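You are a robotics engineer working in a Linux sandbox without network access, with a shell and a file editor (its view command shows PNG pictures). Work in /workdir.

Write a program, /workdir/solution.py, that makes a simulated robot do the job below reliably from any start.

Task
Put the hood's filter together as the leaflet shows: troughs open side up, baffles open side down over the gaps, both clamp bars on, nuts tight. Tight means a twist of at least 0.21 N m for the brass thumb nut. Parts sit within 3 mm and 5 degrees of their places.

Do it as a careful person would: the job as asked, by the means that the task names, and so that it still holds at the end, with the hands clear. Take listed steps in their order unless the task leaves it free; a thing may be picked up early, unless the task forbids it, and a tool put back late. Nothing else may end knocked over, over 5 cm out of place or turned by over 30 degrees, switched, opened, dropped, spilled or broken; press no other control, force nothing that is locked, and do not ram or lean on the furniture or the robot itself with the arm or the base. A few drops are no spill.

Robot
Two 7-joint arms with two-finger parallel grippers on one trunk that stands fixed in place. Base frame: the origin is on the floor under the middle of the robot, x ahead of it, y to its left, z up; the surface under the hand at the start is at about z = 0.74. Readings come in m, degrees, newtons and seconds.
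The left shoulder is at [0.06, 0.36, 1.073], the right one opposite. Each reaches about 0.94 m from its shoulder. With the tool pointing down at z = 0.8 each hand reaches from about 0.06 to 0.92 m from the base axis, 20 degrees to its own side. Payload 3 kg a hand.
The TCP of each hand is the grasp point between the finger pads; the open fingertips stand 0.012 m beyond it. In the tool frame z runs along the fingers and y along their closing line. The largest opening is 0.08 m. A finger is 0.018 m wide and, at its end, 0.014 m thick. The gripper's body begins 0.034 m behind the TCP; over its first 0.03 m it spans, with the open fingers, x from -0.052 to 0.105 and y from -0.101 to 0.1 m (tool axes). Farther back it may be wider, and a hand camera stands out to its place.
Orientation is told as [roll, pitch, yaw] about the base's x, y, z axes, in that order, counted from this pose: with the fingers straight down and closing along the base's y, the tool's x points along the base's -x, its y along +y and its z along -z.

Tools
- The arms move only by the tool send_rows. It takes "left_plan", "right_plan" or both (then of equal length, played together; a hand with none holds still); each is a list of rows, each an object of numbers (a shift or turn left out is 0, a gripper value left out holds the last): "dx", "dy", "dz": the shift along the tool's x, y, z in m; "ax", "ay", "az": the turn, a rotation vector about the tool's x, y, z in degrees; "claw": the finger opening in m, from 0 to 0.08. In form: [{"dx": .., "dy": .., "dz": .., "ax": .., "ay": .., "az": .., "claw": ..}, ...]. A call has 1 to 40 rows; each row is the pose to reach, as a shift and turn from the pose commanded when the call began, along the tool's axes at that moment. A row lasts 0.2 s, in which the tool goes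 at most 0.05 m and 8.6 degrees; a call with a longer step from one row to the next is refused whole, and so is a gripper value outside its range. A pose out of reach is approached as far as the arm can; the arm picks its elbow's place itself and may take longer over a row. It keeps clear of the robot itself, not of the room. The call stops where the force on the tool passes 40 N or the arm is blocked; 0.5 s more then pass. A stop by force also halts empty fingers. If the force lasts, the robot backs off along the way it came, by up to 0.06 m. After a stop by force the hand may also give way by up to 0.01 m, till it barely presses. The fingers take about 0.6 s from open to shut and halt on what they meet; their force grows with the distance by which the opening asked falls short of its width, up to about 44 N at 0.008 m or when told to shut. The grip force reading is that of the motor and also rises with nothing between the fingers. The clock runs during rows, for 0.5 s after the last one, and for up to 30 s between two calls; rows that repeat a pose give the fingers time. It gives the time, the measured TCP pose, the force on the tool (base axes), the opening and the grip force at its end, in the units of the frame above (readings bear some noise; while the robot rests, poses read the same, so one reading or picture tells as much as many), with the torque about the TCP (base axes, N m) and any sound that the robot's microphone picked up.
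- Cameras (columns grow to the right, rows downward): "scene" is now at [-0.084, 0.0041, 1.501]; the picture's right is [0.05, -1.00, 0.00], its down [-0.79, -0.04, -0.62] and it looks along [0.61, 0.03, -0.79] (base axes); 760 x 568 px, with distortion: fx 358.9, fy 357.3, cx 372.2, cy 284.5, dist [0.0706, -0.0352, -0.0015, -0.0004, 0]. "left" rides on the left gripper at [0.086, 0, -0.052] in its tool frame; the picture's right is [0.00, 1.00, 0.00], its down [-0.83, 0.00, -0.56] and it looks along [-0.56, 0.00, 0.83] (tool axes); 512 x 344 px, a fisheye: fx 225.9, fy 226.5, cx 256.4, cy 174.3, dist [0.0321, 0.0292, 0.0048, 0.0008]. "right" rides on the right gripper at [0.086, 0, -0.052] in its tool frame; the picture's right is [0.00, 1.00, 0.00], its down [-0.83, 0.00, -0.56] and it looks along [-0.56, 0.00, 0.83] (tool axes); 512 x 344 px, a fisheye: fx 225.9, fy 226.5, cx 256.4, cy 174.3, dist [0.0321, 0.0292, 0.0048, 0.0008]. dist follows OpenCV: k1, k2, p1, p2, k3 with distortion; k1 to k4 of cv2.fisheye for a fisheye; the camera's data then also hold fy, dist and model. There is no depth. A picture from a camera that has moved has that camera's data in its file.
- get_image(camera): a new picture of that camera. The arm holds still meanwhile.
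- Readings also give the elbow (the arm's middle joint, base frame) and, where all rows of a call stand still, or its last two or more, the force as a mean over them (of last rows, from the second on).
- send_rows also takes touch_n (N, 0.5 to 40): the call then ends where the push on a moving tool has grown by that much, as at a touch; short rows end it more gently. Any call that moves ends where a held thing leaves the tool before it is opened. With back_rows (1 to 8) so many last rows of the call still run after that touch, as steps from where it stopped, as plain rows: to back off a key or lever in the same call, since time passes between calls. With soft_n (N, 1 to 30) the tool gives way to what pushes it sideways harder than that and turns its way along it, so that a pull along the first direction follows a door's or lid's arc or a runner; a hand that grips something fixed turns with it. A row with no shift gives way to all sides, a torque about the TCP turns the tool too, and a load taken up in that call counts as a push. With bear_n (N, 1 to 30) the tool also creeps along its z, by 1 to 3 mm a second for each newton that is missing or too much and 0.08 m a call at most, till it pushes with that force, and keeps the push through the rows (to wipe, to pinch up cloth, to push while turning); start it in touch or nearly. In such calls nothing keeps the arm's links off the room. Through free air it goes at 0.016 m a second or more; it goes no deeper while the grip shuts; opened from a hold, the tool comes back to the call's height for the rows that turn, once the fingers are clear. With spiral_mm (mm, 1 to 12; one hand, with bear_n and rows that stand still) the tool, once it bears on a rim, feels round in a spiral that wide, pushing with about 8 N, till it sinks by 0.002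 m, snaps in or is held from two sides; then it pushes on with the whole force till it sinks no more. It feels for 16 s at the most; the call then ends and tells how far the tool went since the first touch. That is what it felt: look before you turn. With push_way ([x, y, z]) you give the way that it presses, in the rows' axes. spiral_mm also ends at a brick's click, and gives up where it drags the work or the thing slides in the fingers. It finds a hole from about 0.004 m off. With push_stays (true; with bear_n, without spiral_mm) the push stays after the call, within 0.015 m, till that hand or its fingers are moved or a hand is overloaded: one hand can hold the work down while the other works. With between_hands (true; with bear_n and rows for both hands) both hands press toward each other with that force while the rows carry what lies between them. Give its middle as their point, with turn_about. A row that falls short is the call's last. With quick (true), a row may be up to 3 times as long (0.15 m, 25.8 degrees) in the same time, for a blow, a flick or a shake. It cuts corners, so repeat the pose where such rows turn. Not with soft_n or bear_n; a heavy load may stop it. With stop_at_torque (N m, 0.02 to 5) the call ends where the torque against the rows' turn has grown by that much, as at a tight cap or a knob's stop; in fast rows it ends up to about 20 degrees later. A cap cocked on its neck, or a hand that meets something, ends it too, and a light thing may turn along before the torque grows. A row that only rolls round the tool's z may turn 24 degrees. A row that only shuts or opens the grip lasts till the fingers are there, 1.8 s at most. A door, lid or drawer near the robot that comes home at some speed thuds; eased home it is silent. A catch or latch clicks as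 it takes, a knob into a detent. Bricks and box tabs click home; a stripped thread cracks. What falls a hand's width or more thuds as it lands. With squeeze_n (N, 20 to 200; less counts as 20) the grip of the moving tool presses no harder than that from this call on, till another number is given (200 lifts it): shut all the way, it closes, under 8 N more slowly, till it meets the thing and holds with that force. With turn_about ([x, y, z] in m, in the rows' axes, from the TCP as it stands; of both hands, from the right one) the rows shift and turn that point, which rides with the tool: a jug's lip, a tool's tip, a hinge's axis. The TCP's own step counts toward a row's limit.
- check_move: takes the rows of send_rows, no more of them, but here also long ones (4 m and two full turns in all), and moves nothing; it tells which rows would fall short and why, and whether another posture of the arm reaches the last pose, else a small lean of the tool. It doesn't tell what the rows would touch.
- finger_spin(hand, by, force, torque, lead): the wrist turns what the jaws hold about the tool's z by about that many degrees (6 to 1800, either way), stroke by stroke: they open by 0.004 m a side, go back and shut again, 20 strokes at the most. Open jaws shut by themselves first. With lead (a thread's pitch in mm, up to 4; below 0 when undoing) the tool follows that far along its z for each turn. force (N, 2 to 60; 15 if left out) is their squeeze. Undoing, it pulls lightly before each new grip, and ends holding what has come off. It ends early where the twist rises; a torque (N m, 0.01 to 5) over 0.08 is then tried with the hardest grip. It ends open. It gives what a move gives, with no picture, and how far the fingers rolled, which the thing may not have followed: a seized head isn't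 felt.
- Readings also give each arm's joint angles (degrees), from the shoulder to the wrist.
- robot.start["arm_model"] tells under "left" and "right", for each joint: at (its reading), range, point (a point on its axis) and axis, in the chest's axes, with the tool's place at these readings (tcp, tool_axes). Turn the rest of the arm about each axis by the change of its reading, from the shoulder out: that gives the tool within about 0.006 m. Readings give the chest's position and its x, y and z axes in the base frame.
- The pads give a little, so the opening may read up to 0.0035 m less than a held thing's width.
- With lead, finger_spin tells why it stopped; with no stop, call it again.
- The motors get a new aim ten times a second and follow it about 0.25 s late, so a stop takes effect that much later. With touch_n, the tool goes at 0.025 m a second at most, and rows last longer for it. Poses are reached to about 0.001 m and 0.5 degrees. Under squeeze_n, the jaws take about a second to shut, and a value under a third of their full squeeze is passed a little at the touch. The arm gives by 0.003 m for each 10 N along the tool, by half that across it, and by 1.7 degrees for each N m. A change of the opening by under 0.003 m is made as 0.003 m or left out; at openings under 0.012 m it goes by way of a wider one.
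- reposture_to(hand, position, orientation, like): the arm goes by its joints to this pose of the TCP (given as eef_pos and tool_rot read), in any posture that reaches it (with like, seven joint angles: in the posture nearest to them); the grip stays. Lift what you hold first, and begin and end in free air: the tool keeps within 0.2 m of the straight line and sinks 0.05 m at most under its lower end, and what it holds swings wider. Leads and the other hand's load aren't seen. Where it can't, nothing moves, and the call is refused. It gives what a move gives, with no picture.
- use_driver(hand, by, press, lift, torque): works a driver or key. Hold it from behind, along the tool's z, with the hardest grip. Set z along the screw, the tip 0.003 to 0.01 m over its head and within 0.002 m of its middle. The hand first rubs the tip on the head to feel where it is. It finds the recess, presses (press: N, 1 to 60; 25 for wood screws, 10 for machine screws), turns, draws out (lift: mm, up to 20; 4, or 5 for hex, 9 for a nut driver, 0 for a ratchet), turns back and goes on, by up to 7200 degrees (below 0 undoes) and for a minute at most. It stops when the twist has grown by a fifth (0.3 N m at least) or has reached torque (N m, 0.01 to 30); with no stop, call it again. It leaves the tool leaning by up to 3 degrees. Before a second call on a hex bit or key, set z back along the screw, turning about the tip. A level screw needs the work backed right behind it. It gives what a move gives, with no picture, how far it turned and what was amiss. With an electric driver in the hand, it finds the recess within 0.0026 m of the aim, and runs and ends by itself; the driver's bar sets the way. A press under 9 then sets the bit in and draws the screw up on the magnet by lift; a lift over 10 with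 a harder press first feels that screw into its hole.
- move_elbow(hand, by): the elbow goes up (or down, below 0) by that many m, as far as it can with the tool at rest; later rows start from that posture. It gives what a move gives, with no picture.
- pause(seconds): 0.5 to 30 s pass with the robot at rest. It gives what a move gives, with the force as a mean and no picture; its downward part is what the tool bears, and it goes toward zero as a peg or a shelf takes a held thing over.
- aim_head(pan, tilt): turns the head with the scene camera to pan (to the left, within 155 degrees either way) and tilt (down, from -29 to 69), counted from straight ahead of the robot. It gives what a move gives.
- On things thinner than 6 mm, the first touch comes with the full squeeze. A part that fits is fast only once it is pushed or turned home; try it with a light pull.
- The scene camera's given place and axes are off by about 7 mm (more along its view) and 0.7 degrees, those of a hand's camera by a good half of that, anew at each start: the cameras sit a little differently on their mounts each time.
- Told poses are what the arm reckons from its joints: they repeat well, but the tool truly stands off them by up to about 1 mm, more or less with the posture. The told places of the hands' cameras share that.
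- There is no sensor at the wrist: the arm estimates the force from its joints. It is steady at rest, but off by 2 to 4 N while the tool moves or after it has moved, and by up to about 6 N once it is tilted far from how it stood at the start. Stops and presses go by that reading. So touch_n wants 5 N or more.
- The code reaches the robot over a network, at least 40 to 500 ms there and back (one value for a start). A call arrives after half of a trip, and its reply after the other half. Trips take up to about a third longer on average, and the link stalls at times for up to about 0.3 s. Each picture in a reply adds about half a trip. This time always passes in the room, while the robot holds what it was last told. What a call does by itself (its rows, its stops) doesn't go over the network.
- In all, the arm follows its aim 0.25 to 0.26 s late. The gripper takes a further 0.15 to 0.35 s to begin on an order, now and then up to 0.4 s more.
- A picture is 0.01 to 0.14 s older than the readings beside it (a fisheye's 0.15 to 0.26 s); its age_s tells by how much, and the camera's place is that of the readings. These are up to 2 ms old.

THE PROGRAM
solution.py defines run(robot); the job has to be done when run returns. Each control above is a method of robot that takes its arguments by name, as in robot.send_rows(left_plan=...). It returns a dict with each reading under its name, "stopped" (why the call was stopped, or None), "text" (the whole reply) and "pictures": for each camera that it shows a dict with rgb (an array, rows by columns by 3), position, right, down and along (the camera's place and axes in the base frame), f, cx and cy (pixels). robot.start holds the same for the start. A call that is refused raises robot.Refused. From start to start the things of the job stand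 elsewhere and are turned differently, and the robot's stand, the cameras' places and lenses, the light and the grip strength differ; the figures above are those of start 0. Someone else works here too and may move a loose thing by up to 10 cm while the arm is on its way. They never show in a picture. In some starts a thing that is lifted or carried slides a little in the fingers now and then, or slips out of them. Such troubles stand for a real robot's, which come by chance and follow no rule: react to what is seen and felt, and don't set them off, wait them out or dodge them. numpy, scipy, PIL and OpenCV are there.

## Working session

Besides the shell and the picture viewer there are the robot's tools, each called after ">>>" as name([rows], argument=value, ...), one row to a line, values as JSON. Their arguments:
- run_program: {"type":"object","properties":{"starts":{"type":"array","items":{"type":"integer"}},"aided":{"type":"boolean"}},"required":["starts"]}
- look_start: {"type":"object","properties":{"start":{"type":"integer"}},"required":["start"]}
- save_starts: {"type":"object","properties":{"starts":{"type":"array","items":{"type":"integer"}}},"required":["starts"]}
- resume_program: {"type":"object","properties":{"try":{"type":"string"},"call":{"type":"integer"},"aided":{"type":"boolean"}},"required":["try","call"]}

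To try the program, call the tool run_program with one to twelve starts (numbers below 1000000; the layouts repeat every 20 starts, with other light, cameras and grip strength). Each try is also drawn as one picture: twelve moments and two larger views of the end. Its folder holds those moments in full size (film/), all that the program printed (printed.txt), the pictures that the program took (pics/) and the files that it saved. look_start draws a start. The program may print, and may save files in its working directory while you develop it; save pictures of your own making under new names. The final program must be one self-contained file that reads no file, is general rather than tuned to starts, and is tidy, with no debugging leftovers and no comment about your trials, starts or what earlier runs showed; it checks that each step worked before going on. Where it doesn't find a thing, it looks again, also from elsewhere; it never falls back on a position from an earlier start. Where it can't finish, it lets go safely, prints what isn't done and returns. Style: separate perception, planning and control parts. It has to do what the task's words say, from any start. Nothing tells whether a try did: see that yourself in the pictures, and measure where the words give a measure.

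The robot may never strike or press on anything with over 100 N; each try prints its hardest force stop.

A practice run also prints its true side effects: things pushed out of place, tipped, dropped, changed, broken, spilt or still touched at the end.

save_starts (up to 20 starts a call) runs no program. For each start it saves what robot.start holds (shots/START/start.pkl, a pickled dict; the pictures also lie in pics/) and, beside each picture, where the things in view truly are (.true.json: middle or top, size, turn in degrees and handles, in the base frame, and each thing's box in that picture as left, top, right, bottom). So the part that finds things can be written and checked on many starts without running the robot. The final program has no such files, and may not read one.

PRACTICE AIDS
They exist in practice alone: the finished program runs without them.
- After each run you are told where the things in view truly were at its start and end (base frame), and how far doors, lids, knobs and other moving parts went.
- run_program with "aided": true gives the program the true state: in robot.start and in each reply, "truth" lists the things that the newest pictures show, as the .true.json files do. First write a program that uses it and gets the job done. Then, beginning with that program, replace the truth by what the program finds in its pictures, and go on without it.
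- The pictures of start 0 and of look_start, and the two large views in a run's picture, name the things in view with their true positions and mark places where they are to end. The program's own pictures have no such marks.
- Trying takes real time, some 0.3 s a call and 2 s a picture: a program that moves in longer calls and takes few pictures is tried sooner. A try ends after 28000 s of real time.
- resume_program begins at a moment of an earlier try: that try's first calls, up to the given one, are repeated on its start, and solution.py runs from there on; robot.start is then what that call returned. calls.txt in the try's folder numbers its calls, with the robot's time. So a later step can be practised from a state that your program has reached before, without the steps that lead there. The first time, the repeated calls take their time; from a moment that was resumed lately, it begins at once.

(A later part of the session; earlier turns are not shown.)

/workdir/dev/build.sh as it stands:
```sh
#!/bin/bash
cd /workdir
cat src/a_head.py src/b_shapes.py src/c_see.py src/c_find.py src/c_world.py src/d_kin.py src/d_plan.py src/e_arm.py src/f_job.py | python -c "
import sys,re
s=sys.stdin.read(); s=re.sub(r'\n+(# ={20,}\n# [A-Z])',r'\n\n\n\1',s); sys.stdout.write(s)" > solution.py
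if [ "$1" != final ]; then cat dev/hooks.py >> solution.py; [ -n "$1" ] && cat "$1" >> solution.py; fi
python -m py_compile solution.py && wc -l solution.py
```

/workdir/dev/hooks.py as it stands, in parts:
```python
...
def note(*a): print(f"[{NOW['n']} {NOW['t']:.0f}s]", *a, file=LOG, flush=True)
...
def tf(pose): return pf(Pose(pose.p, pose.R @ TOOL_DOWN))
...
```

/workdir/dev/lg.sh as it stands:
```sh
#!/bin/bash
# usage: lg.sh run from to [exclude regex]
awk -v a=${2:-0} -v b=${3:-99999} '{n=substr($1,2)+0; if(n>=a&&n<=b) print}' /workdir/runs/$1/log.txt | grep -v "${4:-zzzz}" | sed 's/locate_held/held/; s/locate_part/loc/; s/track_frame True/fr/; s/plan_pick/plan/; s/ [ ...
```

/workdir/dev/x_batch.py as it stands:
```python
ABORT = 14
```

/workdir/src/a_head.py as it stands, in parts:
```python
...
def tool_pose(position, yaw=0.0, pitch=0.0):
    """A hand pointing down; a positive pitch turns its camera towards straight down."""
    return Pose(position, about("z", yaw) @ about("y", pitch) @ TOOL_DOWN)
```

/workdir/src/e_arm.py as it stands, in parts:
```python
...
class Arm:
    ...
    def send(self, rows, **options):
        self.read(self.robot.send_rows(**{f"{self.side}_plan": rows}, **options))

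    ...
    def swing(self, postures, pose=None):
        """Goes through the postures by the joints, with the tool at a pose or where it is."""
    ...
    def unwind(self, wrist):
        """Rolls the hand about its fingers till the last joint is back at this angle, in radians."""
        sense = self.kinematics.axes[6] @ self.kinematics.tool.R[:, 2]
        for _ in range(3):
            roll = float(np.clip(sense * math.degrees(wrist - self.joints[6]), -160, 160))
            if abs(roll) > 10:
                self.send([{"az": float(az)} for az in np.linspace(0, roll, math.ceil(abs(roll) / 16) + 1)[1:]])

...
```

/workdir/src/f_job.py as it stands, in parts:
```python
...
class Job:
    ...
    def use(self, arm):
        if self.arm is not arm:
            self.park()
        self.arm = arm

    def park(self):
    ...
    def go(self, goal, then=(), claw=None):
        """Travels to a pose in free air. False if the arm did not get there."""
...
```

```bash
cd /workdir && W=200 dev/lg.sh 018_start27 205 232 | cut -c1-200; W=170 dev/lg.sh 018_start31 378 448 'fr n' 
```

```text
[205] take_overview (500.1,25.6,738.6|-.2,.3,2.1) leaf (167.4,43.8,2.4|.2,-.3,-3.5) draw -2
[205] survey baf1.00(.30,-.28) baf0.99(.37,-.38)
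[205] plan right baffle (371.0,-394.2,766.5|.0,.0,93.0) cost 0/18 lean None to (482.1,-5.0,764.2|-.2,.3,2.1)
[210] loc baffle n1 (377.0,-368.9,754.9|1.4,2.8,-88.3) sup .81|.81|.96/138 err .0,1.1,-5.1 /-.4 T0,760
[210] plan right baffle (378.5,-424.4,759.7|-1.4,-2.8,91.7) cost 9/14 lean None to (446.2,-6.3,764.4|-.2,.3,2.1)
[213] loc baffle n2 (377.6,-369.2,760.0|.0,.0,-88.0) sup .69|.62|.90/158 err .6,.8,.0 /-.0 T0,760
[213] plan right baffle (378.2,-388.4,767.5|.0,.0,92.0) cost 0/5 lean None to (482.1,-5.0,764.2|-.2,.3,2.1)
[214]    send_rows right hand out of reach, approached as far as the arm can: row 1 (row 1: the arm would meet the robot's body; short by .039 m and 3.0 degrees)
[214] move fell short (37.8,2.2,7.8,1.4,-2.6,.1) {'claw': .05} q [64.0, -52.0, -100.0, 162.0, -84.0, 49.0, -52.0]
[215]    send_rows right hand out of reach, approached as far as the arm can: row 1 (row 1: the arm would meet the robot's body; short by .039 m and 3.0 degrees)
[215] move fell short (37.8,2.0,7.7,1.4,-2.6,.1) {'claw': .05} q [64.0, -52.0, -100.0, 162.0, -84.0, 49.0, -52.0]
[216]    send_rows right hand out of reach, approached as far as the arm can: row 1 (row 1: the arm would meet the robot's body; short by .039 m and 3.0 degrees)
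[216] move fell short (37.8,2.0,7.6,1.4,-2.6,.1) {'claw': .05} q [64.0, -52.0, -100.0, 162.0, -84.0, 49.0, -52.0]
[217]    send_rows right hand out of reach, approached as far as the arm can: row 1 (row 1: the arm would meet the robot's body; short by .039 m and 3.0 degrees)
[217] move fell short (37.8,2.0,7.6,1.4,-2.6,.1) {'claw': .05} q [64.0, -52.0, -100.0, 162.0, -84.0, 49.0, -52.0]
[218]    send_rows right hand out of reach, approached as far as the arm can: row 1 (row 1: the arm would meet the robot's body; short by .039 m and 3.0 degrees)
[218] move fell short (37.8,2.0,7.6,1.4,-2.6,.1) {'claw': .05} q [64.0, -52.0, -100.0, 162.0, -84.0, 49.0, -52.0]
[219]    send_rows right hand out of reach, approached as far as the arm can: row 1 (row 1: the arm would meet the robot's body; short by .039 m and 3.0 degrees)
[219] move fell short (37.8,2.0,7.6,1.4,-2.6,.1) {'claw': .05} q [64.0, -52.0, -100.0, 162.0, -84.0, 49.0, -52.0]
[221] loc baffle n2 (377.7,-366.1,754.8|-.7,2.0,-87.3) sup .64|.65|.90/178 err .7,3.9,-5.2 /.7 T0,760
[221] plan right baffle (380.4,-421.5,760.4|.7,-2.0,92.7) cost 9/14 lean None to (446.2,-6.3,764.4|-.2,.3,2.1)
[225] grip .0 -> .0419 at (380.7,-421.7,760.4|.7,-2.1,92.7)
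[227] held baffle (-52.7,-.0,3.5|.6,2.6,.2) err .2,1.0,-1.1 /-.4 T0,760 sup .42|.42|.61/93,.60|.60|.66/92
[232] fr n1 (500.2,25.0,738.6|-.1,-.0,1.9) sup .72|.72|.71/90 err .2,.0,-1.4 /-.1 T0,761
[232] held baffle (-52.7,-.0,3.5|.6,2.6,.2) err .2,.4,-.8 /.3 T3,822 sup .52|.52|.87/57,.52|.52|.87/57
[379] fr n2 (603.1,2.3,740.1|.1,-.3,-4.4) sup .76|.75|.75/332 err .1,1.3,.1 /-.4 T0,761
[379] held nut (-2.0,.2,8.6|.0,.6,.0) err .4,.2,-.4 /-11.6 T0,813 sup .49|.49|.42/78,.49|.49|.43/78
[383]    send_rows the left tool went since the first touch: [-.0011, .003, -.0022]
[383] lower far nut -2.7 rest (1.3,2.9,2.6,.1,-.1,2.2) w .0262 F [-7.9, .7, 10.6]
[384] grip .038 -> .0382 at (693.4,-1.9,793.5|.0,-1.0,-6.6)
[385] ==== far nut
[388] fr n1 (600.7,1.1,739.9|-.1,-.3,-1.9) sup .75|.75|.70/311 err .7,2.1,-.1 /-.9 T0,761
[391] fr n2 (600.3,1.0,740.0|-.0,-.4,-1.7) sup .76|.79|.74/303 err .3,2.0,-.0 /-.7 T0,761
[391] find_nut_on far nut True (-1.2,-.0,.4,-.5,2.0,.0) drop .0 sup .56|.54|.54/77 err -.2,.3,1.0 /-12.7 T0,787
[394]    finger_spin fingers rolled: 360.0 / strokes: 3
[395] grip .038 -> .0382 at (692.0,-2.0,796.5|.0,.0,178.4)
[400] fr n1 (599.0,1.2,739.9|.0,-.3,-1.8) sup .77|.77|.73/297 err .0,2.2,-.1 /-.8 T0,761
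[403] fr n2 (599.0,1.3,739.9|.0,-.4,-1.8) sup .78|.79|.76/296 err -.0,2.3,-.1 /-.8 T0,761
[403] find_nut_on far nut True (-.2,-.1,-1.0,.8,2.2,-.0) drop 1.0 sup .57|.53|.55/77 err -.6,.3,.5 /-17.8 T0,786
[406]    finger_spin fingers rolled: 1080.0 / strokes: 7
[407] grip .038 -> .0382 at (690.8,-3.0,791.0|-1.1,-.3,178.1)
[412] fr n1 (598.4,.5,740.0|-.0,-.3,-2.0) sup .76|.76|.71/297 err .4,1.5,-.0 /-1.0 T0,761
[415] fr n2 (598.3,.6,740.0|.1,-.4,-1.9) sup .75|.77|.74/294 err .3,1.6,.0 /-.9 T0,761
[415] find_nut_on far nut True (-.7,.2,-3.8,-.4,1.3,-.0) drop 3.5 sup .57|.54|.54/77 err -.8,.7,.9 /-17.9 T0,783
[418]    finger_spin fingers rolled: 1080.0 / strokes: 7
[419] grip .038 -> .0382 at (689.0,-2.5,791.5|.1,-.5,178.6)
[424] fr n1 (596.7,1.5,740.0|.1,-.3,-2.5) sup .75|.75|.71/291 err .7,1.5,-.0 /-.5 T0,761
[427] fr n2 (596.7,1.5,740.0|.2,-.3,-2.4) sup .75|.77|.74/291 err .7,1.5,-.0 /-.4 T0,761
[427] find_nut_on far nut True (-.7,-.1,-5.8,-1.7,1.2,.0) drop 6.0 sup .61|.57|.62/78 err -.3,.4,.7 /-36.4 T0,781
[430]    finger_spin fingers rolled: 360.0 / strokes: 4
[431] grip .038 -> .0384 at (688.5,-3.2,790.8|.2,.2,-2.3)
[435] fr n1 (595.5,2.1,739.8|.1,-.2,-3.4) sup .76|.76|.70/295 err .5,2.1,-.2 /-.4 T0,761
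[438] fr n2 (595.3,2.3,739.7|.1,-.3,-3.3) sup .77|.79|.73/293 err .3,2.3,-.3 /-.3 T0,761
[438] find_nut_on far nut True (-1.2,-.2,-5.2,-.0,1.0,-.0) drop 6.0 sup .60|.56|.59/77 err -.3,.6,1.0 /-33.3 T0,781
[441]    finger_spin fingers rolled: 233.0 / strokes: 6 / stopped: the twist at the wrist rose to the torque asked for
[442] grip .038 -> .0382 at (687.9,-3.6,790.2|-.2,.5,-118.5)
[446] fr n1 (595.5,2.2,739.8|.2,-.2,-3.5) sup .75|.75|.70/297 err .5,2.2,-.2 /-.5 T0,761
```

```bash
cd /workdir && cat > dev/x_wound.py <<'E'
def _test(job):
    L, R = job.arms
    say = lambda t, a: note(t, tf(a.pose), np.degrees(a.joints).round().tolist(), a.stopped)
    for a in job.arms:
        job.use(a); job.go(tool_pose((0.5, 0.1 * a.sign, 0.9), 0)); say('at', a); w = a.joints[6]
        for r in (a.sign * 150, a.sign * 50): a.send([{'az': r * (k + 1) / 10} for k in range(10)])
        say('wound', a); a.unwind(w); say('unwound', a)
    job.use(L); job.go(tool_pose((0.5, 0.01, 0.95), 0))
    L.swing([np.radians([146, -81, -98, 120, -87, 78, -205])], tool_pose((0.502, 0.01, 0.92), 68)); say('stuck', L)
    job.park(); say('parked', L)
Job.run = _test
E
dev/build.sh dev/x_wound.py
```

```text
2008 solution.py
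```

>>> run_program(starts=[31], aided=true)

```text
start 31: the program ran to its end; ended at 50 s after 22 calls; force stops 0; side effects: none; picture: runs/019_start31/film.png
truly, at the start (base frame, m): filter frame middle [0.602, 0.001, 0.761], turned -93.0 degrees; short steel trough middle [0.659, 0.24, 0.759], turned -150.0 degrees; short steel trough middle [0.558, 0.275, 0.759], turned 0.0 degrees; short steel trough middle [0.439, 0.4, 0.759], turned -66.0 degrees; long steel baffle middle [0.698, -0.333, 0.758], turned -62.0 degrees; long steel baffle middle [0.558, -0.324, 0.76], turned 0.0 degrees; long steel baffle middle [0.473, -0.406, 0.76], turned -180.0 degrees; long steel baffle middle [0.404, -0.324, 0.76], turned -2.0 degrees; blue clamp bar middle [0.388, -0.013, 0.764], turned -88.0 degrees; blue clamp bar middle [0.444, -0.011, 0.764], turned -88.0 degrees; brass thumb nut middle [0.501, 0.248, 0.759], turned -109.0 degrees; brass thumb nut middle [0.37, 0.244, 0.759], turned -67.0 degrees; trough board middle [0.52, 0.28, 0.746], turned -90.0 degrees; baffle board middle [0.52, -0.32, 0.746], turned -90.0 degrees; clamp bar board middle [0.416, -0.012, 0.75], turned -88.0 degrees; filter leaflet middle [0.881, 0.009, 0.873], turned -94.0 degrees
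truly, at the end (base frame, m): filter frame middle [0.602, 0.001, 0.761], turned -93.0 degrees; short steel trough middle [0.659, 0.24, 0.759], turned -150.0 degrees; short steel trough middle [0.558, 0.275, 0.759], turned 0.0 degrees; short steel trough middle [0.439, 0.4, 0.759], turned -66.0 degrees; long steel baffle middle [0.698, -0.333, 0.758], turned -62.0 degrees; long steel baffle middle [0.558, -0.324, 0.76], turned 0.0 degrees; long steel baffle middle [0.473, -0.406, 0.76], turned -180.0 degrees; long steel baffle middle [0.404, -0.324, 0.76], turned -2.0 degrees; blue clamp bar middle [0.388, -0.013, 0.764], turned -88.0 degrees; blue clamp bar middle [0.444, -0.011, 0.764], turned -88.0 degrees; brass thumb nut middle [0.501, 0.248, 0.759], turned -109.0 degrees; brass thumb nut middle [0.37, 0.244, 0.759], turned -67.0 degrees; teal t-shirt middle [0.646, -0.648, 0.762], its own corners (two of the hem, then the upper outer ends) [[0.669, -0.698, 0.743], [0.64, -0.644, 0.742], [0.707, -0.615, 0.741], [0.531, -0.692, 0.741]], the middle of its top edge [0.61, -0.602, 0.742], 22% lying open; baffle board middle [0.52, -0.32, 0.746], turned -90.0 degrees; trough board middle [0.52, 0.28, 0.746], turned -90.0 degrees
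```

```bash
cd /workdir && grep -v "out of reach" runs/019_start31/log.txt | cut -c1-170
```

```text
[1 2s] at (500.2,99.4,900.2|0.2,0.2,0.1) [16.0, 10.0, 14.0, 135.0, -4.0, 36.0, 34.0] None
[3 7s] wound (500.4,99.4,900.1|-0.1,-0.3,159.9) [-6.0, 12.0, 36.0, 135.0, -12.0, 37.0, -161.0] None
[5 11s] unwound (500.1,99.7,899.9|0.0,-0.1,-0.2) [17.0, 10.0, 14.0, 135.0, -4.0, 36.0, 33.0] None
[7 16s] at (500.0,-99.9,900.2|-0.1,-0.1,-0.0) [19.0, 10.0, 12.0, 135.0, -3.0, 36.0, 33.0] None
[9 21s] wound (500.2,-100.2,900.0|0.2,-0.2,-159.9) [-2.0, 11.0, 32.0, 135.0, -10.0, 36.0, -162.0] None
[11 25s] unwound (500.5,-100.3,899.9|0.0,-0.2,0.7) [19.0, 10.0, 12.0, 135.0, -3.0, 35.0, 32.0] None
[14 38s] stuck (502.3,9.5,919.6|-0.2,-0.1,68.0) [146.0, -84.0, -86.0, 117.0, -83.0, 91.0, -209.0] None
[15 39s] move fell short (-80.1,-543.1,59.7,0.2,-0.3,-67.5) {'claw': None} q [145.0, -92.0, -82.0, 119.0, -88.0, 98.0, -209.0]
[16 40s] move fell short (-78.8,-541.3,59.2,0.2,-0.3,-67.5) {'claw': None} q [146.0, -99.0, -79.0, 119.0, -93.0, 104.0, -209.0]
[17 41s] move fell short (-77.6,-538.4,59.1,0.2,-0.3,-67.5) {'claw': None} q [145.0, -99.0, -79.0, 120.0, -93.0, 104.0, -209.0]
[18 42s] move fell short (-76.4,-536.2,58.2,0.2,-0.3,-67.5) {'claw': None} q [145.0, -99.0, -79.0, 120.0, -92.0, 104.0, -209.0]
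[19 43s] move fell short (-75.7,-534.1,58.3,0.2,-0.3,-67.5) {'claw': None} q [145.0, -99.0, -79.0, 120.0, -92.0, 104.0, -209.0]
[20 44s] move fell short (-74.2,-532.5,58.1,0.0,-0.4,-67.3) {'claw': None} q [144.0, -98.0, -79.0, 121.0, -92.0, 104.0, -209.0]
[22 50s] parked (419.9,560.6,979.6|-0.2,-0.1,0.1) [-9.0, -17.0, -20.0, 150.0, -8.0, 46.0, -23.0] None
```

```bash
cd /workdir && dev/build.sh dev/x_batch.py && rm -rf tmp/src_020 && cp -r src tmp/src_020 && (nohup bash -c 'for i in $(seq 1 300); do echo $(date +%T) $(free -m | sed -n 2p); sleep 30; done' > tmp/mem.log 2>&1 &)
```

```text
1998 solution.py
```

>>> run_program(starts=[40,41,42,46,47,48,52,53,55,56,50,51], aided=true)

```text
start 40: the program ran to its end; ended at 1416 s after 552 calls; force stops 0; side effects: none; picture: runs/020_start40/film.png
truly, at the start (base frame, m): filter frame middle [0.543, 0.028, 0.761], turned -85.0 degrees; short steel trough middle [0.576, 0.304, 0.759], turned -6.0 degrees; short steel trough middle [0.495, 0.332, 0.759], turned 2.0 degrees; short steel trough middle [0.418, 0.324, 0.759], turned 4.0 degrees; long steel baffle middle [0.652, -0.33, 0.757], turned -52.0 degrees; long steel baffle middle [0.499, -0.27, 0.76], turned 1.0 degrees; long steel baffle middle [0.422, -0.267, 0.76], turned 0.0 degrees; long steel baffle middle [0.35, -0.29, 0.76], turned -178.0 degrees; blue clamp bar middle [0.317, 0.032, 0.764], turned -85.0 degrees; blue clamp bar middle [0.372, 0.037, 0.764], turned -85.0 degrees; brass thumb nut middle [0.333, 0.448, 0.759], turned -118.0 degrees; brass thumb nut middle [0.342, 0.396, 0.759], turned -71.0 degrees; baffle board middle [0.461, -0.266, 0.746], turned -89.0 degrees; trough board middle [0.456, 0.336, 0.746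], turned -88.0 degrees; filter leaflet middle [0.793, 0.013, 0.873], turned -96.0 degrees; clamp bar board middle [0.344, 0.035, 0.75], turned -85.0 degrees
truly, at the end (base frame, m): filter frame middle [0.536, 0.03, 0.761], turned -88.0 degrees; short steel trough middle [0.535, 0.09, 0.751], turned 92.0 degrees; short steel trough middle [0.539, -0.03, 0.751], turned 92.0 degrees; short steel trough middle [0.536, 0.03, 0.751], turned 92.0 degrees; long steel baffle middle [0.539, -0.06, 0.758], turned -88.0 degrees; long steel baffle middle [0.534, 0.121, 0.758], turned -88.0 degrees; long steel baffle middle [0.536, 0.061, 0.758], turned -88.0 degrees; long steel baffle middle [0.537, 0.001, 0.758], turned -88.0 degrees; blue clamp bar middle [0.63, 0.032, 0.77], turned -88.0 degrees; blue clamp bar middle [0.443, 0.027, 0.77], turned -88.0 degrees; brass thumb nut middle [0.629, 0.033, 0.781], turned -151.0 degrees; brass thumb nut middle [0.443, 0.028, 0.781], turned -102.0 degrees; teal t-shirt middle [0.596, -0.598, 0.762], its own corners (two of the hem, then the upper outer ends) [[0.619, -0.648, 0.743], [0.59, -0.594, 0.742], [0.657, -0.565, 0.741], [0.481, -0.642, 0.741]], the middle of its top edge [0.56, -0.552, 0.742], 22% lying open; trough board middle [0.456, 0.336, 0.746], turned -88.0 degrees; baffle board middle [0.461, -0.266, 0.746], turned -89.0 degrees
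[349 728s] Trying again: the fingers do not get down beside the nut.
[552 1416s] The filter is assembled.

start 41: the program ran to its end; ended at 1118 s after 480 calls; force stops 0; side effects: none; picture: runs/020_start41/film.png
truly, at the start (base frame, m): filter frame middle [0.643, 0.034, 0.761], turned -90.0 degrees; short steel trough middle [0.685, 0.33, 0.759], turned -2.0 degrees; short steel trough middle [0.607, 0.381, 0.759], turned 7.0 degrees; short steel trough middle [0.455, 0.432, 0.759], turned 114.0 degrees; long steel baffle middle [0.741, -0.367, 0.754], turned 4.0 degrees; long steel baffle middle [0.605, -0.35, 0.76], turned -176.0 degrees; long steel baffle middle [0.519, -0.313, 0.76], turned 5.0 degrees; long steel baffle middle [0.399, -0.342, 0.754], turned -167.0 degrees; blue clamp bar middle [0.414, 0.031, 0.764], turned -92.0 degrees; blue clamp bar middle [0.47, 0.03, 0.764], turned -92.0 degrees; brass thumb nut middle [0.514, 0.234, 0.759], turned -158.0 degrees; brass thumb nut middle [0.463, 0.336, 0.759], turned -60.0 degrees; baffle board middle [0.557, -0.309, 0.746], turned -84.0 degrees; trough board middle [0.57, 0.33, 0.746], turned -90.0 degrees; clamp bar board middle [0.442, 0.031, 0.75], turned -92.0 degrees; filter leaflet middle [0.897, 0.012, 0.873], turned -88.0 degrees
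truly, at the end (base frame, m): filter frame middle [0.634, 0.042, 0.761], turned -91.0 degrees; short steel trough middle [0.635, 0.102, 0.751], turned 89.0 degrees; short steel trough middle [0.634, -0.018, 0.751], turned 89.0 degrees; short steel trough middle [0.634, 0.042, 0.751], turned 89.0 degrees; long steel baffle middle [0.634, -0.048, 0.758], turned -90.0 degrees; long steel baffle middle [0.635, 0.073, 0.758], turned 90.0 degrees; long steel baffle middle [0.636, 0.133, 0.758], turned -91.0 degrees; long steel baffle middle [0.634, 0.013, 0.758], turned 89.0 degrees; blue clamp bar middle [0.541, 0.043, 0.77], turned 90.0 degrees; blue clamp bar middle [0.728, 0.041, 0.77], turned -91.0 degrees; brass thumb nut middle [0.728, 0.041, 0.781], turned -165.0 degrees; brass thumb nut middle [0.541, 0.043, 0.781], turned -67.0 degrees; teal t-shirt middle [0.695, -0.598, 0.762], its own corners (two of the hem, then the upper outer ends) [[0.718, -0.649, 0.743], [0.689, -0.594, 0.742], [0.757, -0.566, 0.741], [0.58, -0.642, 0.741]], the middle of its top edge [0.66, -0.553, 0.742], 22% lying open; trough board middle [0.57, 0.33, 0.746], turned -90.0 degrees; baffle board middle [0.557, -0.309, 0.746], turned -84.0 degrees
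[480 1118s] The filter is assembled.

start 42: the program ran to its end; ended at 1304 s after 505 calls; force stops 0; side effects: none; picture: runs/020_start42/film.png
truly, at the start (base frame, m): filter frame middle [0.601, 0.125, 0.761], turned -97.0 degrees; short steel trough middle [0.623, 0.43, 0.759], turned 1.0 degrees; short steel trough middle [0.547, 0.421, 0.759], turned 3.0 degrees; short steel trough middle [0.47, 0.413, 0.759], turned 5.0 degrees; long steel baffle middle [0.718, -0.235, 0.756], turned -99.0 degrees; long steel baffle middle [0.545, -0.172, 0.76], turned 8.0 degrees; long steel baffle middle [0.472, -0.197, 0.76], turned -2.0 degrees; long steel baffle middle [0.361, -0.223, 0.76], turned 160.0 degrees; blue clamp bar middle [0.378, 0.13, 0.764], turned -90.0 degrees; blue clamp bar middle [0.434, 0.13, 0.764], turned -90.0 degrees; brass thumb nut middle [0.351, 0.46, 0.759], turned -16.0 degrees; brass thumb nut middle [0.413, 0.374, 0.759], turned 75.0 degrees; baffle board middle [0.511, -0.197, 0.746], turned -91.0 degrees; trough board middle [0.508, 0.425, 0.746], turned -87.0 degrees; clamp bar board middle [0.406, 0.13, 0.75], turned -90.0 degrees
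truly, at the end (base frame, m): filter frame middle [0.596, 0.124, 0.761], turned -97.0 degrees; short steel trough middle [0.604, 0.184, 0.751], turned 83.0 degrees; short steel trough middle [0.59, 0.064, 0.751], turned 83.0 degrees; short steel trough middle [0.597, 0.124, 0.751], turned 83.0 degrees; long steel baffle middle [0.586, 0.035, 0.758], turned -97.0 degrees; long steel baffle middle [0.607, 0.214, 0.758], turned 83.0 degrees; long steel baffle middle [0.6, 0.154, 0.758], turned -97.0 degrees; long steel baffle middle [0.593, 0.095, 0.758], turned -97.0 degrees; blue clamp bar middle [0.689, 0.113, 0.77], turned 83.0 degrees; blue clamp bar middle [0.504, 0.135, 0.77], turned -97.0 degrees; brass thumb nut middle [0.503, 0.135, 0.781], turned -38.0 degrees; brass thumb nut middle [0.689, 0.113, 0.781], turned 37.0 degrees; trough board middle [0.508, 0.425, 0.746], turned -87.0 degrees; teal t-shirt middle [0.645, -0.498, 0.762], its own corners (two of the hem, then the upper outer ends) [[0.668, -0.549, 0.743], [0.639, -0.494, 0.742], [0.707, -0.466, 0.741], [0.53, -0.542, 0.741]], the middle of its top edge [0.61, -0.453, 0.742], 22% lying open; baffle board middle [0.511, -0.197, 0.746], turned -91.0 degrees
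[505 1304s] The filter is assembled.

start 46: the program ran to its end; ended at 3008 s after 1376 calls; force stops 0; side effects: none; picture: runs/020_start46/film.png
truly, at the start (base frame, m): filter frame middle [0.595, 0.094, 0.761], turned -87.0 degrees; short steel trough middle [0.64, 0.364, 0.759], turned -4.0 degrees; short steel trough middle [0.547, 0.381, 0.759], turned 3.0 degrees; short steel trough middle [0.417, 0.498, 0.759], turned 30.0 degrees; long steel baffle middle [0.714, -0.266, 0.756], turned 44.0 degrees; long steel baffle middle [0.55, -0.225, 0.76], turned -2.0 degrees; long steel baffle middle [0.473, -0.218, 0.76], turned -3.0 degrees; long steel baffle middle [0.38, -0.224, 0.76], turned 4.0 degrees; blue clamp bar middle [0.38, 0.085, 0.764], turned -93.0 degrees; blue clamp bar middle [0.436, 0.082, 0.764], turned -93.0 degrees; brass thumb nut middle [0.379, 0.376, 0.759], turned -41.0 degrees; brass thumb nut middle [0.376, 0.278, 0.759], turned 0.0 degrees; baffle board middle [0.512, -0.219, 0.746], turned -92.0 degrees; trough board middle [0.509, 0.384, 0.746], turned -87.0 degrees; clamp bar board middle [0.408, 0.083, 0.75], turned -93.0 degrees; filter leaflet middle [0.85, 0.116, 0.873], turned -84.0 degrees
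truly, at the end (base frame, m): filter frame middle [0.587, 0.114, 0.761], turned -84.0 degrees; short steel trough middle [0.58, 0.174, 0.751], turned 96.0 degrees; short steel trough middle [0.587, 0.115, 0.751], turned 96.0 degrees; short steel trough middle [0.593, 0.055, 0.751], turned 96.0 degrees; long steel baffle middle [0.597, 0.025, 0.759], turned -84.0 degrees; long steel baffle middle [0.579, 0.204, 0.758], turned -84.0 degrees; long steel baffle middle [0.585, 0.145, 0.758], turned -84.0 degrees; long steel baffle middle [0.59, 0.085, 0.758], turned -84.0 degrees; blue clamp bar middle [0.68, 0.124, 0.77], turned 96.0 degrees; blue clamp bar middle [0.495, 0.104, 0.771], turned -84.0 degrees; brass thumb nut middle [0.68, 0.124, 0.781], turned 115.0 degrees; brass thumb nut middle [0.376, 0.278, 0.759], turned 0.0 degrees; trough board middle [0.509, 0.384, 0.746], turned -87.0 degrees; teal t-shirt middle [0.646, -0.548, 0.762], its own corners (two of the hem, then the upper outer ends) [[0.669, -0.598, 0.743], [0.64, -0.544, 0.742], [0.707, -0.515, 0.741], [0.53, -0.592, 0.741]], the middle of its top edge [0.61, -0.502, 0.742], 22% lying open; baffle board middle [0.512, -0.219, 0.746], turned -92.0 degrees
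[468 888s] Trying again: the far nut does not come tight.
[562 1086s] Trying again: the far nut does not come tight.
[653 1276s] Trying again: the far nut does not come tight.
[744 1467s] Trying again: the far nut does not come tight.
[835 1659s] Trying again: the far nut does not come tight.
[926 1860s] Trying again: the far nut does not come tight.
[1016 2091s] Trying again: the far nut does not come tight.
[1107 2289s] Trying again: the far nut does not come tight.
[1196 2486s] Trying again: the far nut does not come tight.
[1285 2750s] Trying again: the far nut does not come tight.
[1372 3000s] Trying again: the far nut does not come tight.
[1376 3008s] Not done: far nut, near nut.

start 47: the program ran to its end; ended at 1397 s after 633 calls; force stops 0; side effects: none; picture: runs/020_start47/film.png
truly, at the start (base frame, m): filter frame middle [0.5, 0.026, 0.761], turned -88.0 degrees; short steel trough middle [0.511, 0.276, 0.759], turned -7.0 degrees; short steel trough middle [0.449, 0.338, 0.759], turned -2.0 degrees; short steel trough middle [0.323, 0.294, 0.759], turned -107.0 degrees; long steel baffle middle [0.56, -0.247, 0.76], turned 18.0 degrees; long steel baffle middle [0.458, -0.274, 0.76], turned 0.0 degrees; long steel baffle middle [0.377, -0.37, 0.76], turned -178.0 degrees; long steel baffle middle [0.304, -0.274, 0.76], turned -2.0 degrees; blue clamp bar middle [0.286, 0.022, 0.764], turned -88.0 degrees; blue clamp bar middle [0.342, 0.024, 0.764], turned -88.0 degrees; brass thumb nut middle [0.393, 0.462, 0.759], turned -37.0 degrees; brass thumb nut middle [0.251, 0.375, 0.759], turned 121.0 degrees; baffle board middle [0.42, -0.27, 0.746], turned -90.0 degrees; trough board middle [0.411, 0.345, 0.746],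 turned -92.0 degrees; filter leaflet middle [0.762, 0.07, 0.873], turned -91.0 degrees; teal t-shirt middle [0.545, -0.598, 0.762], its own corners (two of the hem, then the upper outer ends) [[0.568, -0.649, 0.743], [0.539, -0.594, 0.742], [0.607, -0.566, 0.741], [0.43, -0.642, 0.741]], the middle of its top edge [0.51, -0.553, 0.742], 22% lying open
truly, at the end (base frame, m): filter frame middle [0.494, 0.03, 0.761], turned -88.0 degrees; short steel trough middle [0.495, 0.03, 0.751], turned 92.0 degrees; short steel trough middle [0.497, -0.03, 0.751], turned 92.0 degrees; short steel trough middle [0.493, 0.09, 0.751], turned 92.0 degrees; long steel baffle middle [0.494, 0.06, 0.758], turned -88.0 degrees; long steel baffle middle [0.492, 0.119, 0.758], turned -88.0 degrees; long steel baffle middle [0.496, 0.0, 0.758], turned 92.0 degrees; long steel baffle middle [0.497, -0.061, 0.758], turned 92.0 degrees; blue clamp bar middle [0.588, 0.033, 0.77], turned -88.0 degrees; blue clamp bar middle [0.402, 0.026, 0.77], turned -88.0 degrees; brass thumb nut middle [0.588, 0.033, 0.781], turned -39.0 degrees; brass thumb nut middle [0.401, 0.026, 0.781], turned 109.0 degrees; teal t-shirt middle [0.545, -0.598, 0.762], its own corners (two of the hem, then the upper outer ends) [[0.568, -0.649, 0.743], [0.539, -0.594, 0.742], [0.607, -0.566, 0.741], [0.43, -0.642, 0.741]], the middle of its top edge [0.51, -0.553, 0.742], 22% lying open; trough board middle [0.411, 0.345, 0.746], turned -92.0 degrees; baffle board middle [0.42, -0.27, 0.746], turned -90.0 degrees
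[633 1397s] The filter is assembled.

start 48: the program ran to its end; ended at 1176 s after 515 calls; force stops 0; side effects: none; picture: runs/020_start48/film.png
truly, at the start (base frame, m): filter frame middle [0.602, -0.008, 0.761], turned -95.0 degrees; short steel trough middle [0.624, 0.283, 0.759], turned -3.0 degrees; short steel trough middle [0.546, 0.28, 0.759], turned -1.0 degrees; short steel trough middle [0.469, 0.276, 0.759], turned 1.0 degrees; long steel baffle middle [0.673, -0.376, 0.76], turned 17.0 degrees; long steel baffle middle [0.552, -0.321, 0.76], turned 1.0 degrees; long steel baffle middle [0.475, -0.318, 0.76], turned 0.0 degrees; long steel baffle middle [0.375, -0.358, 0.76], turned -157.0 degrees; blue clamp bar middle [0.368, -0.017, 0.764], turned -91.0 degrees; blue clamp bar middle [0.424, -0.018, 0.764], turned -91.0 degrees; brass thumb nut middle [0.386, 0.345, 0.759], turned -56.0 degrees; brass thumb nut middle [0.373, 0.178, 0.759], turned -78.0 degrees; trough board middle [0.509, 0.285, 0.746], turned -91.0 degrees; baffle board middle [0.514, -0.317, 0.746], turned -89.0 degrees; filter leaflet middle [0.879, -0.063, 0.873], turned -81.0 degrees; clamp bar board middle [0.396, -0.018, 0.75], turned -91.0 degrees
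truly, at the end (base frame, m): filter frame middle [0.599, -0.014, 0.761], turned -92.0 degrees; short steel trough middle [0.602, 0.047, 0.751], turned 88.0 degrees; short steel trough middle [0.598, -0.074, 0.751], turned 88.0 degrees; short steel trough middle [0.6, -0.014, 0.751], turned 88.0 degrees; long steel baffle middle [0.599, -0.044, 0.758], turned -92.0 degrees; long steel baffle middle [0.603, 0.076, 0.758], turned -92.0 degrees; long steel baffle middle [0.601, 0.016, 0.758], turned -92.0 degrees; long steel baffle middle [0.597, -0.104, 0.758], turned 88.0 degrees; blue clamp bar middle [0.507, -0.011, 0.77], turned -92.0 degrees; blue clamp bar middle [0.693, -0.017, 0.77], turned -92.0 degrees; brass thumb nut middle [0.506, -0.011, 0.781], turned -109.0 degrees; brass thumb nut middle [0.693, -0.017, 0.781], turned -115.0 degrees; teal t-shirt middle [0.646, -0.648, 0.762], its own corners (two of the hem, then the upper outer ends) [[0.669, -0.698, 0.743], [0.64, -0.644, 0.742], [0.707, -0.615, 0.741], [0.531, -0.692, 0.741]], the middle of its top edge [0.61, -0.602, 0.742], 22% lying open; baffle board middle [0.514, -0.317, 0.746], turned -89.0 degrees; trough board middle [0.509, 0.285, 0.746], turned -91.0 degrees
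[241 419s] Trying again: the baffle slipped out of the fingers.
[515 1176s] The filter is assembled.

start 52: the program ran to its end; ended at 1383 s after 574 calls; force stops 0; side effects: none; picture: runs/020_start52/film.png
truly, at the start (base frame, m): filter frame middle [0.61, -0.008, 0.761], turned -93.0 degrees; short steel trough middle [0.635, 0.28, 0.759], turned -2.0 degrees; short steel trough middle [0.558, 0.275, 0.759], turned 0.0 degrees; short steel trough middle [0.495, 0.29, 0.759], turned -176.0 degrees; long steel baffle middle [0.681, -0.394, 0.759], turned 12.0 degrees; long steel baffle middle [0.558, -0.324, 0.76], turned 0.0 degrees; long steel baffle middle [0.481, -0.32, 0.76], turned -1.0 degrees; long steel baffle middle [0.389, -0.296, 0.76], turned -5.0 degrees; blue clamp bar middle [0.375, -0.014, 0.764], turned -86.0 degrees; blue clamp bar middle [0.431, -0.01, 0.764], turned -86.0 degrees; brass thumb nut middle [0.373, 0.365, 0.759], turned 154.0 degrees; brass thumb nut middle [0.43, 0.391, 0.759], turned 151.0 degrees; trough board middle [0.52, 0.28, 0.746], turned -90.0 degrees; baffle board middle [0.52, -0.32, 0.746], turned -90.0 degrees; clamp bar board middle [0.403, -0.012, 0.75], turned -86.0 degrees; filter leaflet middle [0.874, -0.043, 0.873], turned -86.0 degrees
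truly, at the end (base frame, m): filter frame middle [0.604, -0.005, 0.761], turned -98.0 degrees; short steel trough middle [0.597, -0.065, 0.751], turned 82.0 degrees; short steel trough middle [0.612, 0.054, 0.751], turned 82.0 degrees; short steel trough middle [0.605, -0.005, 0.751], turned -98.0 degrees; long steel baffle middle [0.591, -0.094, 0.758], turned -98.0 degrees; long steel baffle middle [0.608, 0.025, 0.758], turned -98.0 degrees; long steel baffle middle [0.617, 0.084, 0.758], turned -98.0 degrees; long steel baffle middle [0.6, -0.035, 0.758], turned -98.0 degrees; blue clamp bar middle [0.697, -0.019, 0.77], turned -98.0 degrees; blue clamp bar middle [0.512, 0.007, 0.77], turned -98.0 degrees; brass thumb nut middle [0.511, 0.007, 0.781], turned 135.0 degrees; brass thumb nut middle [0.697, -0.018, 0.781], turned 138.0 degrees; teal t-shirt middle [0.646, -0.648, 0.762], its own corners (two of the hem, then the upper outer ends) [[0.669, -0.698, 0.743], [0.64, -0.644, 0.742], [0.707, -0.615, 0.741], [0.531, -0.692, 0.741]], the middle of its top edge [0.61, -0.602, 0.742], 22% lying open; baffle board middle [0.52, -0.32, 0.746], turned -90.0 degrees; trough board middle [0.52, 0.28, 0.746], turned -90.0 degrees
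[44 88s] Trying again: the trough slipped out of the fingers.
[61 121s] Trying again: the trough slipped out of the fingers.
[574 1383s] The filter is assembled.

start 53: the program ran to its end; ended at 1166 s after 574 calls; force stops 0; side effects: none; picture: runs/020_start53/film.png
truly, at the start (base frame, m): filter frame middle [0.496, 0.038, 0.761], turned -97.0 degrees; short steel trough middle [0.537, 0.413, 0.759], turned 14.0 degrees; short steel trough middle [0.456, 0.332, 0.759], turned 1.0 degrees; short steel trough middle [0.379, 0.325, 0.759], turned 3.0 degrees; long steel baffle middle [0.58, -0.314, 0.754], turned -175.0 degrees; long steel baffle middle [0.457, -0.273, 0.76], turned 4.0 degrees; long steel baffle middle [0.38, -0.274, 0.76], turned 3.0 degrees; long steel baffle middle [0.303, -0.283, 0.76], turned 2.0 degrees; blue clamp bar middle [0.269, 0.037, 0.764], turned -91.0 degrees; blue clamp bar middle [0.325, 0.036, 0.764], turned -91.0 degrees; brass thumb nut middle [0.321, 0.376, 0.759], turned 164.0 degrees; brass thumb nut middle [0.257, 0.355, 0.759], turned 151.0 degrees; trough board middle [0.418, 0.336, 0.746], turned -89.0 degrees; baffle board middle [0.419, -0.271, 0.746], turned -86.0 degrees; filter leaflet middle [0.772, 0.046, 0.873], turned -83.0 degrees; clamp bar board middle [0.297, 0.037, 0.75], turned -91.0 degrees
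truly, at the end (base frame, m): filter frame middle [0.495, 0.051, 0.761], turned -102.0 degrees; short steel trough middle [0.507, 0.11, 0.751], turned 78.0 degrees; short steel trough middle [0.483, -0.008, 0.751], turned 78.0 degrees; short steel trough middle [0.495, 0.051, 0.751], turned 78.0 degrees; long steel baffle middle [0.49, 0.022, 0.758], turned 78.0 degrees; long steel baffle middle [0.514, 0.139, 0.758], turned -102.0 degrees; long steel baffle middle [0.502, 0.081, 0.758], turned -102.0 degrees; long steel baffle middle [0.477, -0.037, 0.758], turned 78.0 degrees; blue clamp bar middle [0.587, 0.033, 0.77], turned -102.0 degrees; blue clamp bar middle [0.404, 0.07, 0.77], turned -102.0 degrees; brass thumb nut middle [0.403, 0.07, 0.781], turned 119.0 degrees; brass thumb nut middle [0.586, 0.032, 0.781], turned 100.0 degrees; teal t-shirt middle [0.545, -0.598, 0.762], its own corners (two of the hem, then the upper outer ends) [[0.568, -0.649, 0.743], [0.539, -0.594, 0.742], [0.607, -0.566, 0.741], [0.43, -0.642, 0.741]], the middle of its top edge [0.51, -0.553, 0.742], 22% lying open; trough board middle [0.418, 0.336, 0.746], turned -89.0 degrees; baffle board middle [0.419, -0.271, 0.746], turned -86.0 degrees
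[257 405s] Trying again: the baffle slipped out of the fingers.
[574 1166s] The filter is assembled.

start 55: the program ran to its end; ended at 1322 s after 542 calls; force stops 0; side effects: none; picture: runs/020_start55/film.png
truly, at the start (base frame, m): filter frame middle [0.56, 0.079, 0.761], turned -89.0 degrees; short steel trough middle [0.581, 0.384, 0.759], turned -2.0 degrees; short steel trough middle [0.502, 0.41, 0.759], turned 169.0 degrees; short steel trough middle [0.427, 0.373, 0.759], turned 2.0 degrees; long steel baffle middle [0.577, -0.213, 0.76], turned 1.0 degrees; long steel baffle middle [0.5, -0.217, 0.76], turned 0.0 degrees; long steel baffle middle [0.423, -0.212, 0.76], turned -1.0 degrees; long steel baffle middle [0.346, -0.215, 0.76], turned -2.0 degrees; blue clamp bar middle [0.328, 0.08, 0.764], turned -90.0 degrees; blue clamp bar middle [0.384, 0.08, 0.764], turned -90.0 degrees; brass thumb nut middle [0.464, 0.256, 0.759], turned 88.0 degrees; brass thumb nut middle [0.359, 0.456, 0.759], turned 137.0 degrees; trough board middle [0.466, 0.383, 0.746], turned -90.0 degrees; clamp bar board middle [0.356, 0.08, 0.75], turned -90.0 degrees; baffle board middle [0.462, -0.212, 0.746], turned -90.0 degrees; filter leaflet middle [0.832, 0.045, 0.873], turned -81.0 degrees
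truly, at the end (base frame, m): filter frame middle [0.55, 0.087, 0.761], turned -90.0 degrees; short steel trough middle [0.55, 0.147, 0.751], turned 90.0 degrees; short steel trough middle [0.55, 0.086, 0.751], turned -90.0 degrees; short steel trough middle [0.55, 0.026, 0.751], turned 90.0 degrees; long steel baffle middle [0.55, 0.117, 0.758], turned -90.0 degrees; long steel baffle middle [0.55, 0.177, 0.758], turned -90.0 degrees; long steel baffle middle [0.549, 0.057, 0.758], turned -90.0 degrees; long steel baffle middle [0.549, -0.003, 0.758], turned -90.0 degrees; blue clamp bar middle [0.457, 0.086, 0.77], turned -90.0 degrees; blue clamp bar middle [0.643, 0.086, 0.77], turned -90.0 degrees; brass thumb nut middle [0.643, 0.087, 0.781], turned 81.0 degrees; brass thumb nut middle [0.456, 0.087, 0.781], turned 148.0 degrees; teal t-shirt middle [0.596, -0.548, 0.762], its own corners (two of the hem, then the upper outer ends) [[0.619, -0.598, 0.743], [0.59, -0.544, 0.742], [0.657, -0.515, 0.741], [0.48, -0.592, 0.741]], the middle of its top edge [0.56, -0.502, 0.742], 22% lying open; trough board middle [0.466, 0.383, 0.746], turned -90.0 degrees; baffle board middle [0.462, -0.212, 0.746], turned -90.0 degrees
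[542 1322s] The filter is assembled.

start 56: the program ran to its end; ended at 1438 s after 583 calls; force stops 0; side effects: none; picture: runs/020_start56/film.png
truly, at the start (base frame, m): filter frame middle [0.651, 0.034, 0.761], turned -86.0 degrees; short steel trough middle [0.685, 0.33, 0.759], turned -2.0 degrees; short steel trough middle [0.608, 0.325, 0.759], turned 0.0 degrees; short steel trough middle [0.483, 0.255, 0.759], turned 68.0 degrees; long steel baffle middle [0.767, -0.283, 0.757], turned -61.0 degrees; long steel baffle middle [0.608, -0.274, 0.76], turned 0.0 degrees; long steel baffle middle [0.531, -0.27, 0.76], turned -1.0 degrees; long steel baffle middle [0.454, -0.274, 0.76], turned -2.0 degrees; blue clamp bar middle [0.428, 0.024, 0.764], turned -93.0 degrees; blue clamp bar middle [0.484, 0.021, 0.764], turned -93.0 degrees; brass thumb nut middle [0.521, 0.345, 0.759], turned -163.0 degrees; brass thumb nut middle [0.448, 0.401, 0.759], turned 124.0 degrees; trough board middle [0.57, 0.33, 0.746], turned -90.0 degrees; baffle board middle [0.57, -0.27, 0.746], turned -90.0 degrees; clamp bar board middle [0.456, 0.023, 0.75], turned -93.0 degrees; filter leaflet middle [0.884, 0.07, 0.873], turned -91.0 degrees
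truly, at the end (base frame, m): filter frame middle [0.619, 0.031, 0.761], turned -90.0 degrees; short steel trough middle [0.62, 0.091, 0.751], turned 90.0 degrees; short steel trough middle [0.62, 0.031, 0.751], turned 90.0 degrees; short steel trough middle [0.62, -0.03, 0.751], turned 90.0 degrees; long steel baffle middle [0.62, -0.059, 0.758], turned -90.0 degrees; long steel baffle middle [0.62, 0.121, 0.758], turned -90.0 degrees; long steel baffle middle [0.62, 0.061, 0.758], turned -90.0 degrees; long steel baffle middle [0.62, 0.001, 0.758], turned -90.0 degrees; blue clamp bar middle [0.714, 0.03, 0.77], turned -90.0 degrees; blue clamp bar middle [0.526, 0.03, 0.77], turned -90.0 degrees; brass thumb nut middle [0.713, 0.031, 0.781], turned 165.0 degrees; brass thumb nut middle [0.526, 0.03, 0.781], turned 61.0 degrees; teal t-shirt middle [0.695, -0.598, 0.762], its own corners (two of the hem, then the upper outer ends) [[0.718, -0.649, 0.743], [0.689, -0.594, 0.742], [0.757, -0.566, 0.741], [0.58, -0.642, 0.741]], the middle of its top edge [0.66, -0.553, 0.742], 22% lying open; trough board middle [0.57, 0.33, 0.746], turned -90.0 degrees; baffle board middle [0.57, -0.27, 0.746], turned -90.0 degrees
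[108 202s] Trying again: the trough slipped out of the fingers.
[471 1023s] Trying again: the nut slipped out of the fingers.
[583 1438s] The filter is assembled.

start 50: the program ran to its end; ended at 1170 s after 570 calls; force stops 0; side effects: none; picture: runs/020_start50/film.png
truly, at the start (base frame, m): filter frame middle [0.508, 0.038, 0.761], turned -88.0 degrees; short steel trough middle [0.535, 0.33, 0.759], turned -2.0 degrees; short steel trough middle [0.47, 0.4, 0.759], turned -5.0 degrees; short steel trough middle [0.361, 0.329, 0.759], turned -153.0 degrees; long steel baffle middle [0.539, -0.238, 0.76], turned 12.0 degrees; long steel baffle middle [0.443, -0.306, 0.76], turned -169.0 degrees; long steel baffle middle [0.371, -0.285, 0.76], turned 4.0 degrees; long steel baffle middle [0.29, -0.276, 0.76], turned 174.0 degrees; blue clamp bar middle [0.275, 0.035, 0.764], turned -88.0 degrees; blue clamp bar middle [0.331, 0.037, 0.764], turned -88.0 degrees; brass thumb nut middle [0.267, 0.228, 0.759], turned 141.0 degrees; brass thumb nut middle [0.247, 0.383, 0.752], turned -37.0 degrees; trough board middle [0.42, 0.33, 0.746], turned -90.0 degrees; filter leaflet middle [0.76, 0.093, 0.873], turned -97.0 degrees; baffle board middle [0.41, -0.282, 0.746], turned -85.0 degrees; clamp bar board middle [0.303, 0.036, 0.75], turned -88.0 degrees
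truly, at the end (base frame, m): filter frame middle [0.491, 0.039, 0.761], turned -87.0 degrees; short steel trough middle [0.495, -0.022, 0.751], turned 93.0 degrees; short steel trough middle [0.492, 0.038, 0.751], turned 93.0 degrees; short steel trough middle [0.489, 0.099, 0.751], turned -87.0 degrees; long steel baffle middle [0.487, 0.129, 0.758], turned -87.0 degrees; long steel baffle middle [0.49, 0.069, 0.758], turned 93.0 degrees; long steel baffle middle [0.493, 0.009, 0.758], turned 93.0 degrees; long steel baffle middle [0.497, -0.052, 0.758], turned -87.0 degrees; blue clamp bar middle [0.585, 0.043, 0.77], turned -87.0 degrees; blue clamp bar middle [0.399, 0.034, 0.77], turned -87.0 degrees; brass thumb nut middle [0.585, 0.044, 0.781], turned 101.0 degrees; brass thumb nut middle [0.398, 0.034, 0.781], turned -63.0 degrees; teal t-shirt middle [0.546, -0.598, 0.762], its own corners (two of the hem, then the upper outer ends) [[0.569, -0.648, 0.743], [0.54, -0.594, 0.742], [0.607, -0.565, 0.741], [0.431, -0.642, 0.741]], the middle of its top edge [0.51, -0.552, 0.742], 22% lying open; trough board middle [0.42, 0.33, 0.746], turned -90.0 degrees; baffle board middle [0.41, -0.282, 0.746], turned -85.0 degrees
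[570 1170s] The filter is assembled.

start 51: the program ran to its end; ended at 1199 s after 475 calls; force stops 0; side effects: none; picture: runs/020_start51/film.png
truly, at the start (base frame, m): filter frame middle [0.602, 0.001, 0.761], turned -93.0 degrees; short steel trough middle [0.659, 0.24, 0.759], turned -150.0 degrees; short steel trough middle [0.558, 0.275, 0.759], turned 0.0 degrees; short steel trough middle [0.439, 0.4, 0.759], turned -66.0 degrees; long steel baffle middle [0.698, -0.333, 0.758], turned -62.0 degrees; long steel baffle middle [0.558, -0.324, 0.76], turned 0.0 degrees; long steel baffle middle [0.473, -0.406, 0.76], turned -180.0 degrees; long steel baffle middle [0.404, -0.324, 0.76], turned -2.0 degrees; blue clamp bar middle [0.388, -0.013, 0.764], turned -88.0 degrees; blue clamp bar middle [0.444, -0.011, 0.764], turned -88.0 degrees; brass thumb nut middle [0.501, 0.248, 0.759], turned -109.0 degrees; brass thumb nut middle [0.37, 0.244, 0.759], turned -67.0 degrees; trough board middle [0.52, 0.28, 0.746], turned -90.0 degrees; baffle board middle [0.52, -0.32, 0.746], turned -90.0 degrees; clamp bar board middle [0.416, -0.012, 0.75], turned -88.0 degrees; filter leaflet middle [0.881, 0.009, 0.873], turned -94.0 degrees
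truly, at the end (base frame, m): filter frame middle [0.603, 0.007, 0.761], turned -94.0 degrees; short steel trough middle [0.6, -0.054, 0.751], turned -94.0 degrees; short steel trough middle [0.603, 0.006, 0.751], turned 86.0 degrees; short steel trough middle [0.607, 0.067, 0.751], turned -94.0 degrees; long steel baffle middle [0.597, -0.084, 0.758], turned -94.0 degrees; long steel baffle middle [0.609, 0.096, 0.758], turned -94.0 degrees; long steel baffle middle [0.604, 0.037, 0.758], turned 86.0 degrees; long steel baffle middle [0.601, -0.024, 0.758], turned -94.0 degrees; blue clamp bar middle [0.51, 0.012, 0.77], turned -94.0 degrees; blue clamp bar middle [0.697, 0.0, 0.77], turned -94.0 degrees; brass thumb nut middle [0.696, 0.001, 0.781], turned -135.0 degrees; brass thumb nut middle [0.51, 0.012, 0.781], turned -107.0 degrees; teal t-shirt middle [0.646, -0.648, 0.762], its own corners (two of the hem, then the upper outer ends) [[0.669, -0.698, 0.743], [0.64, -0.644, 0.742], [0.707, -0.615, 0.741], [0.531, -0.692, 0.741]], the middle of its top edge [0.61, -0.602, 0.742], 22% lying open; baffle board middle [0.52, -0.32, 0.746], turned -90.0 degrees; trough board middle [0.52, 0.28, 0.746], turned -90.0 degrees
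[475 1199s] The filter is assembled.
```

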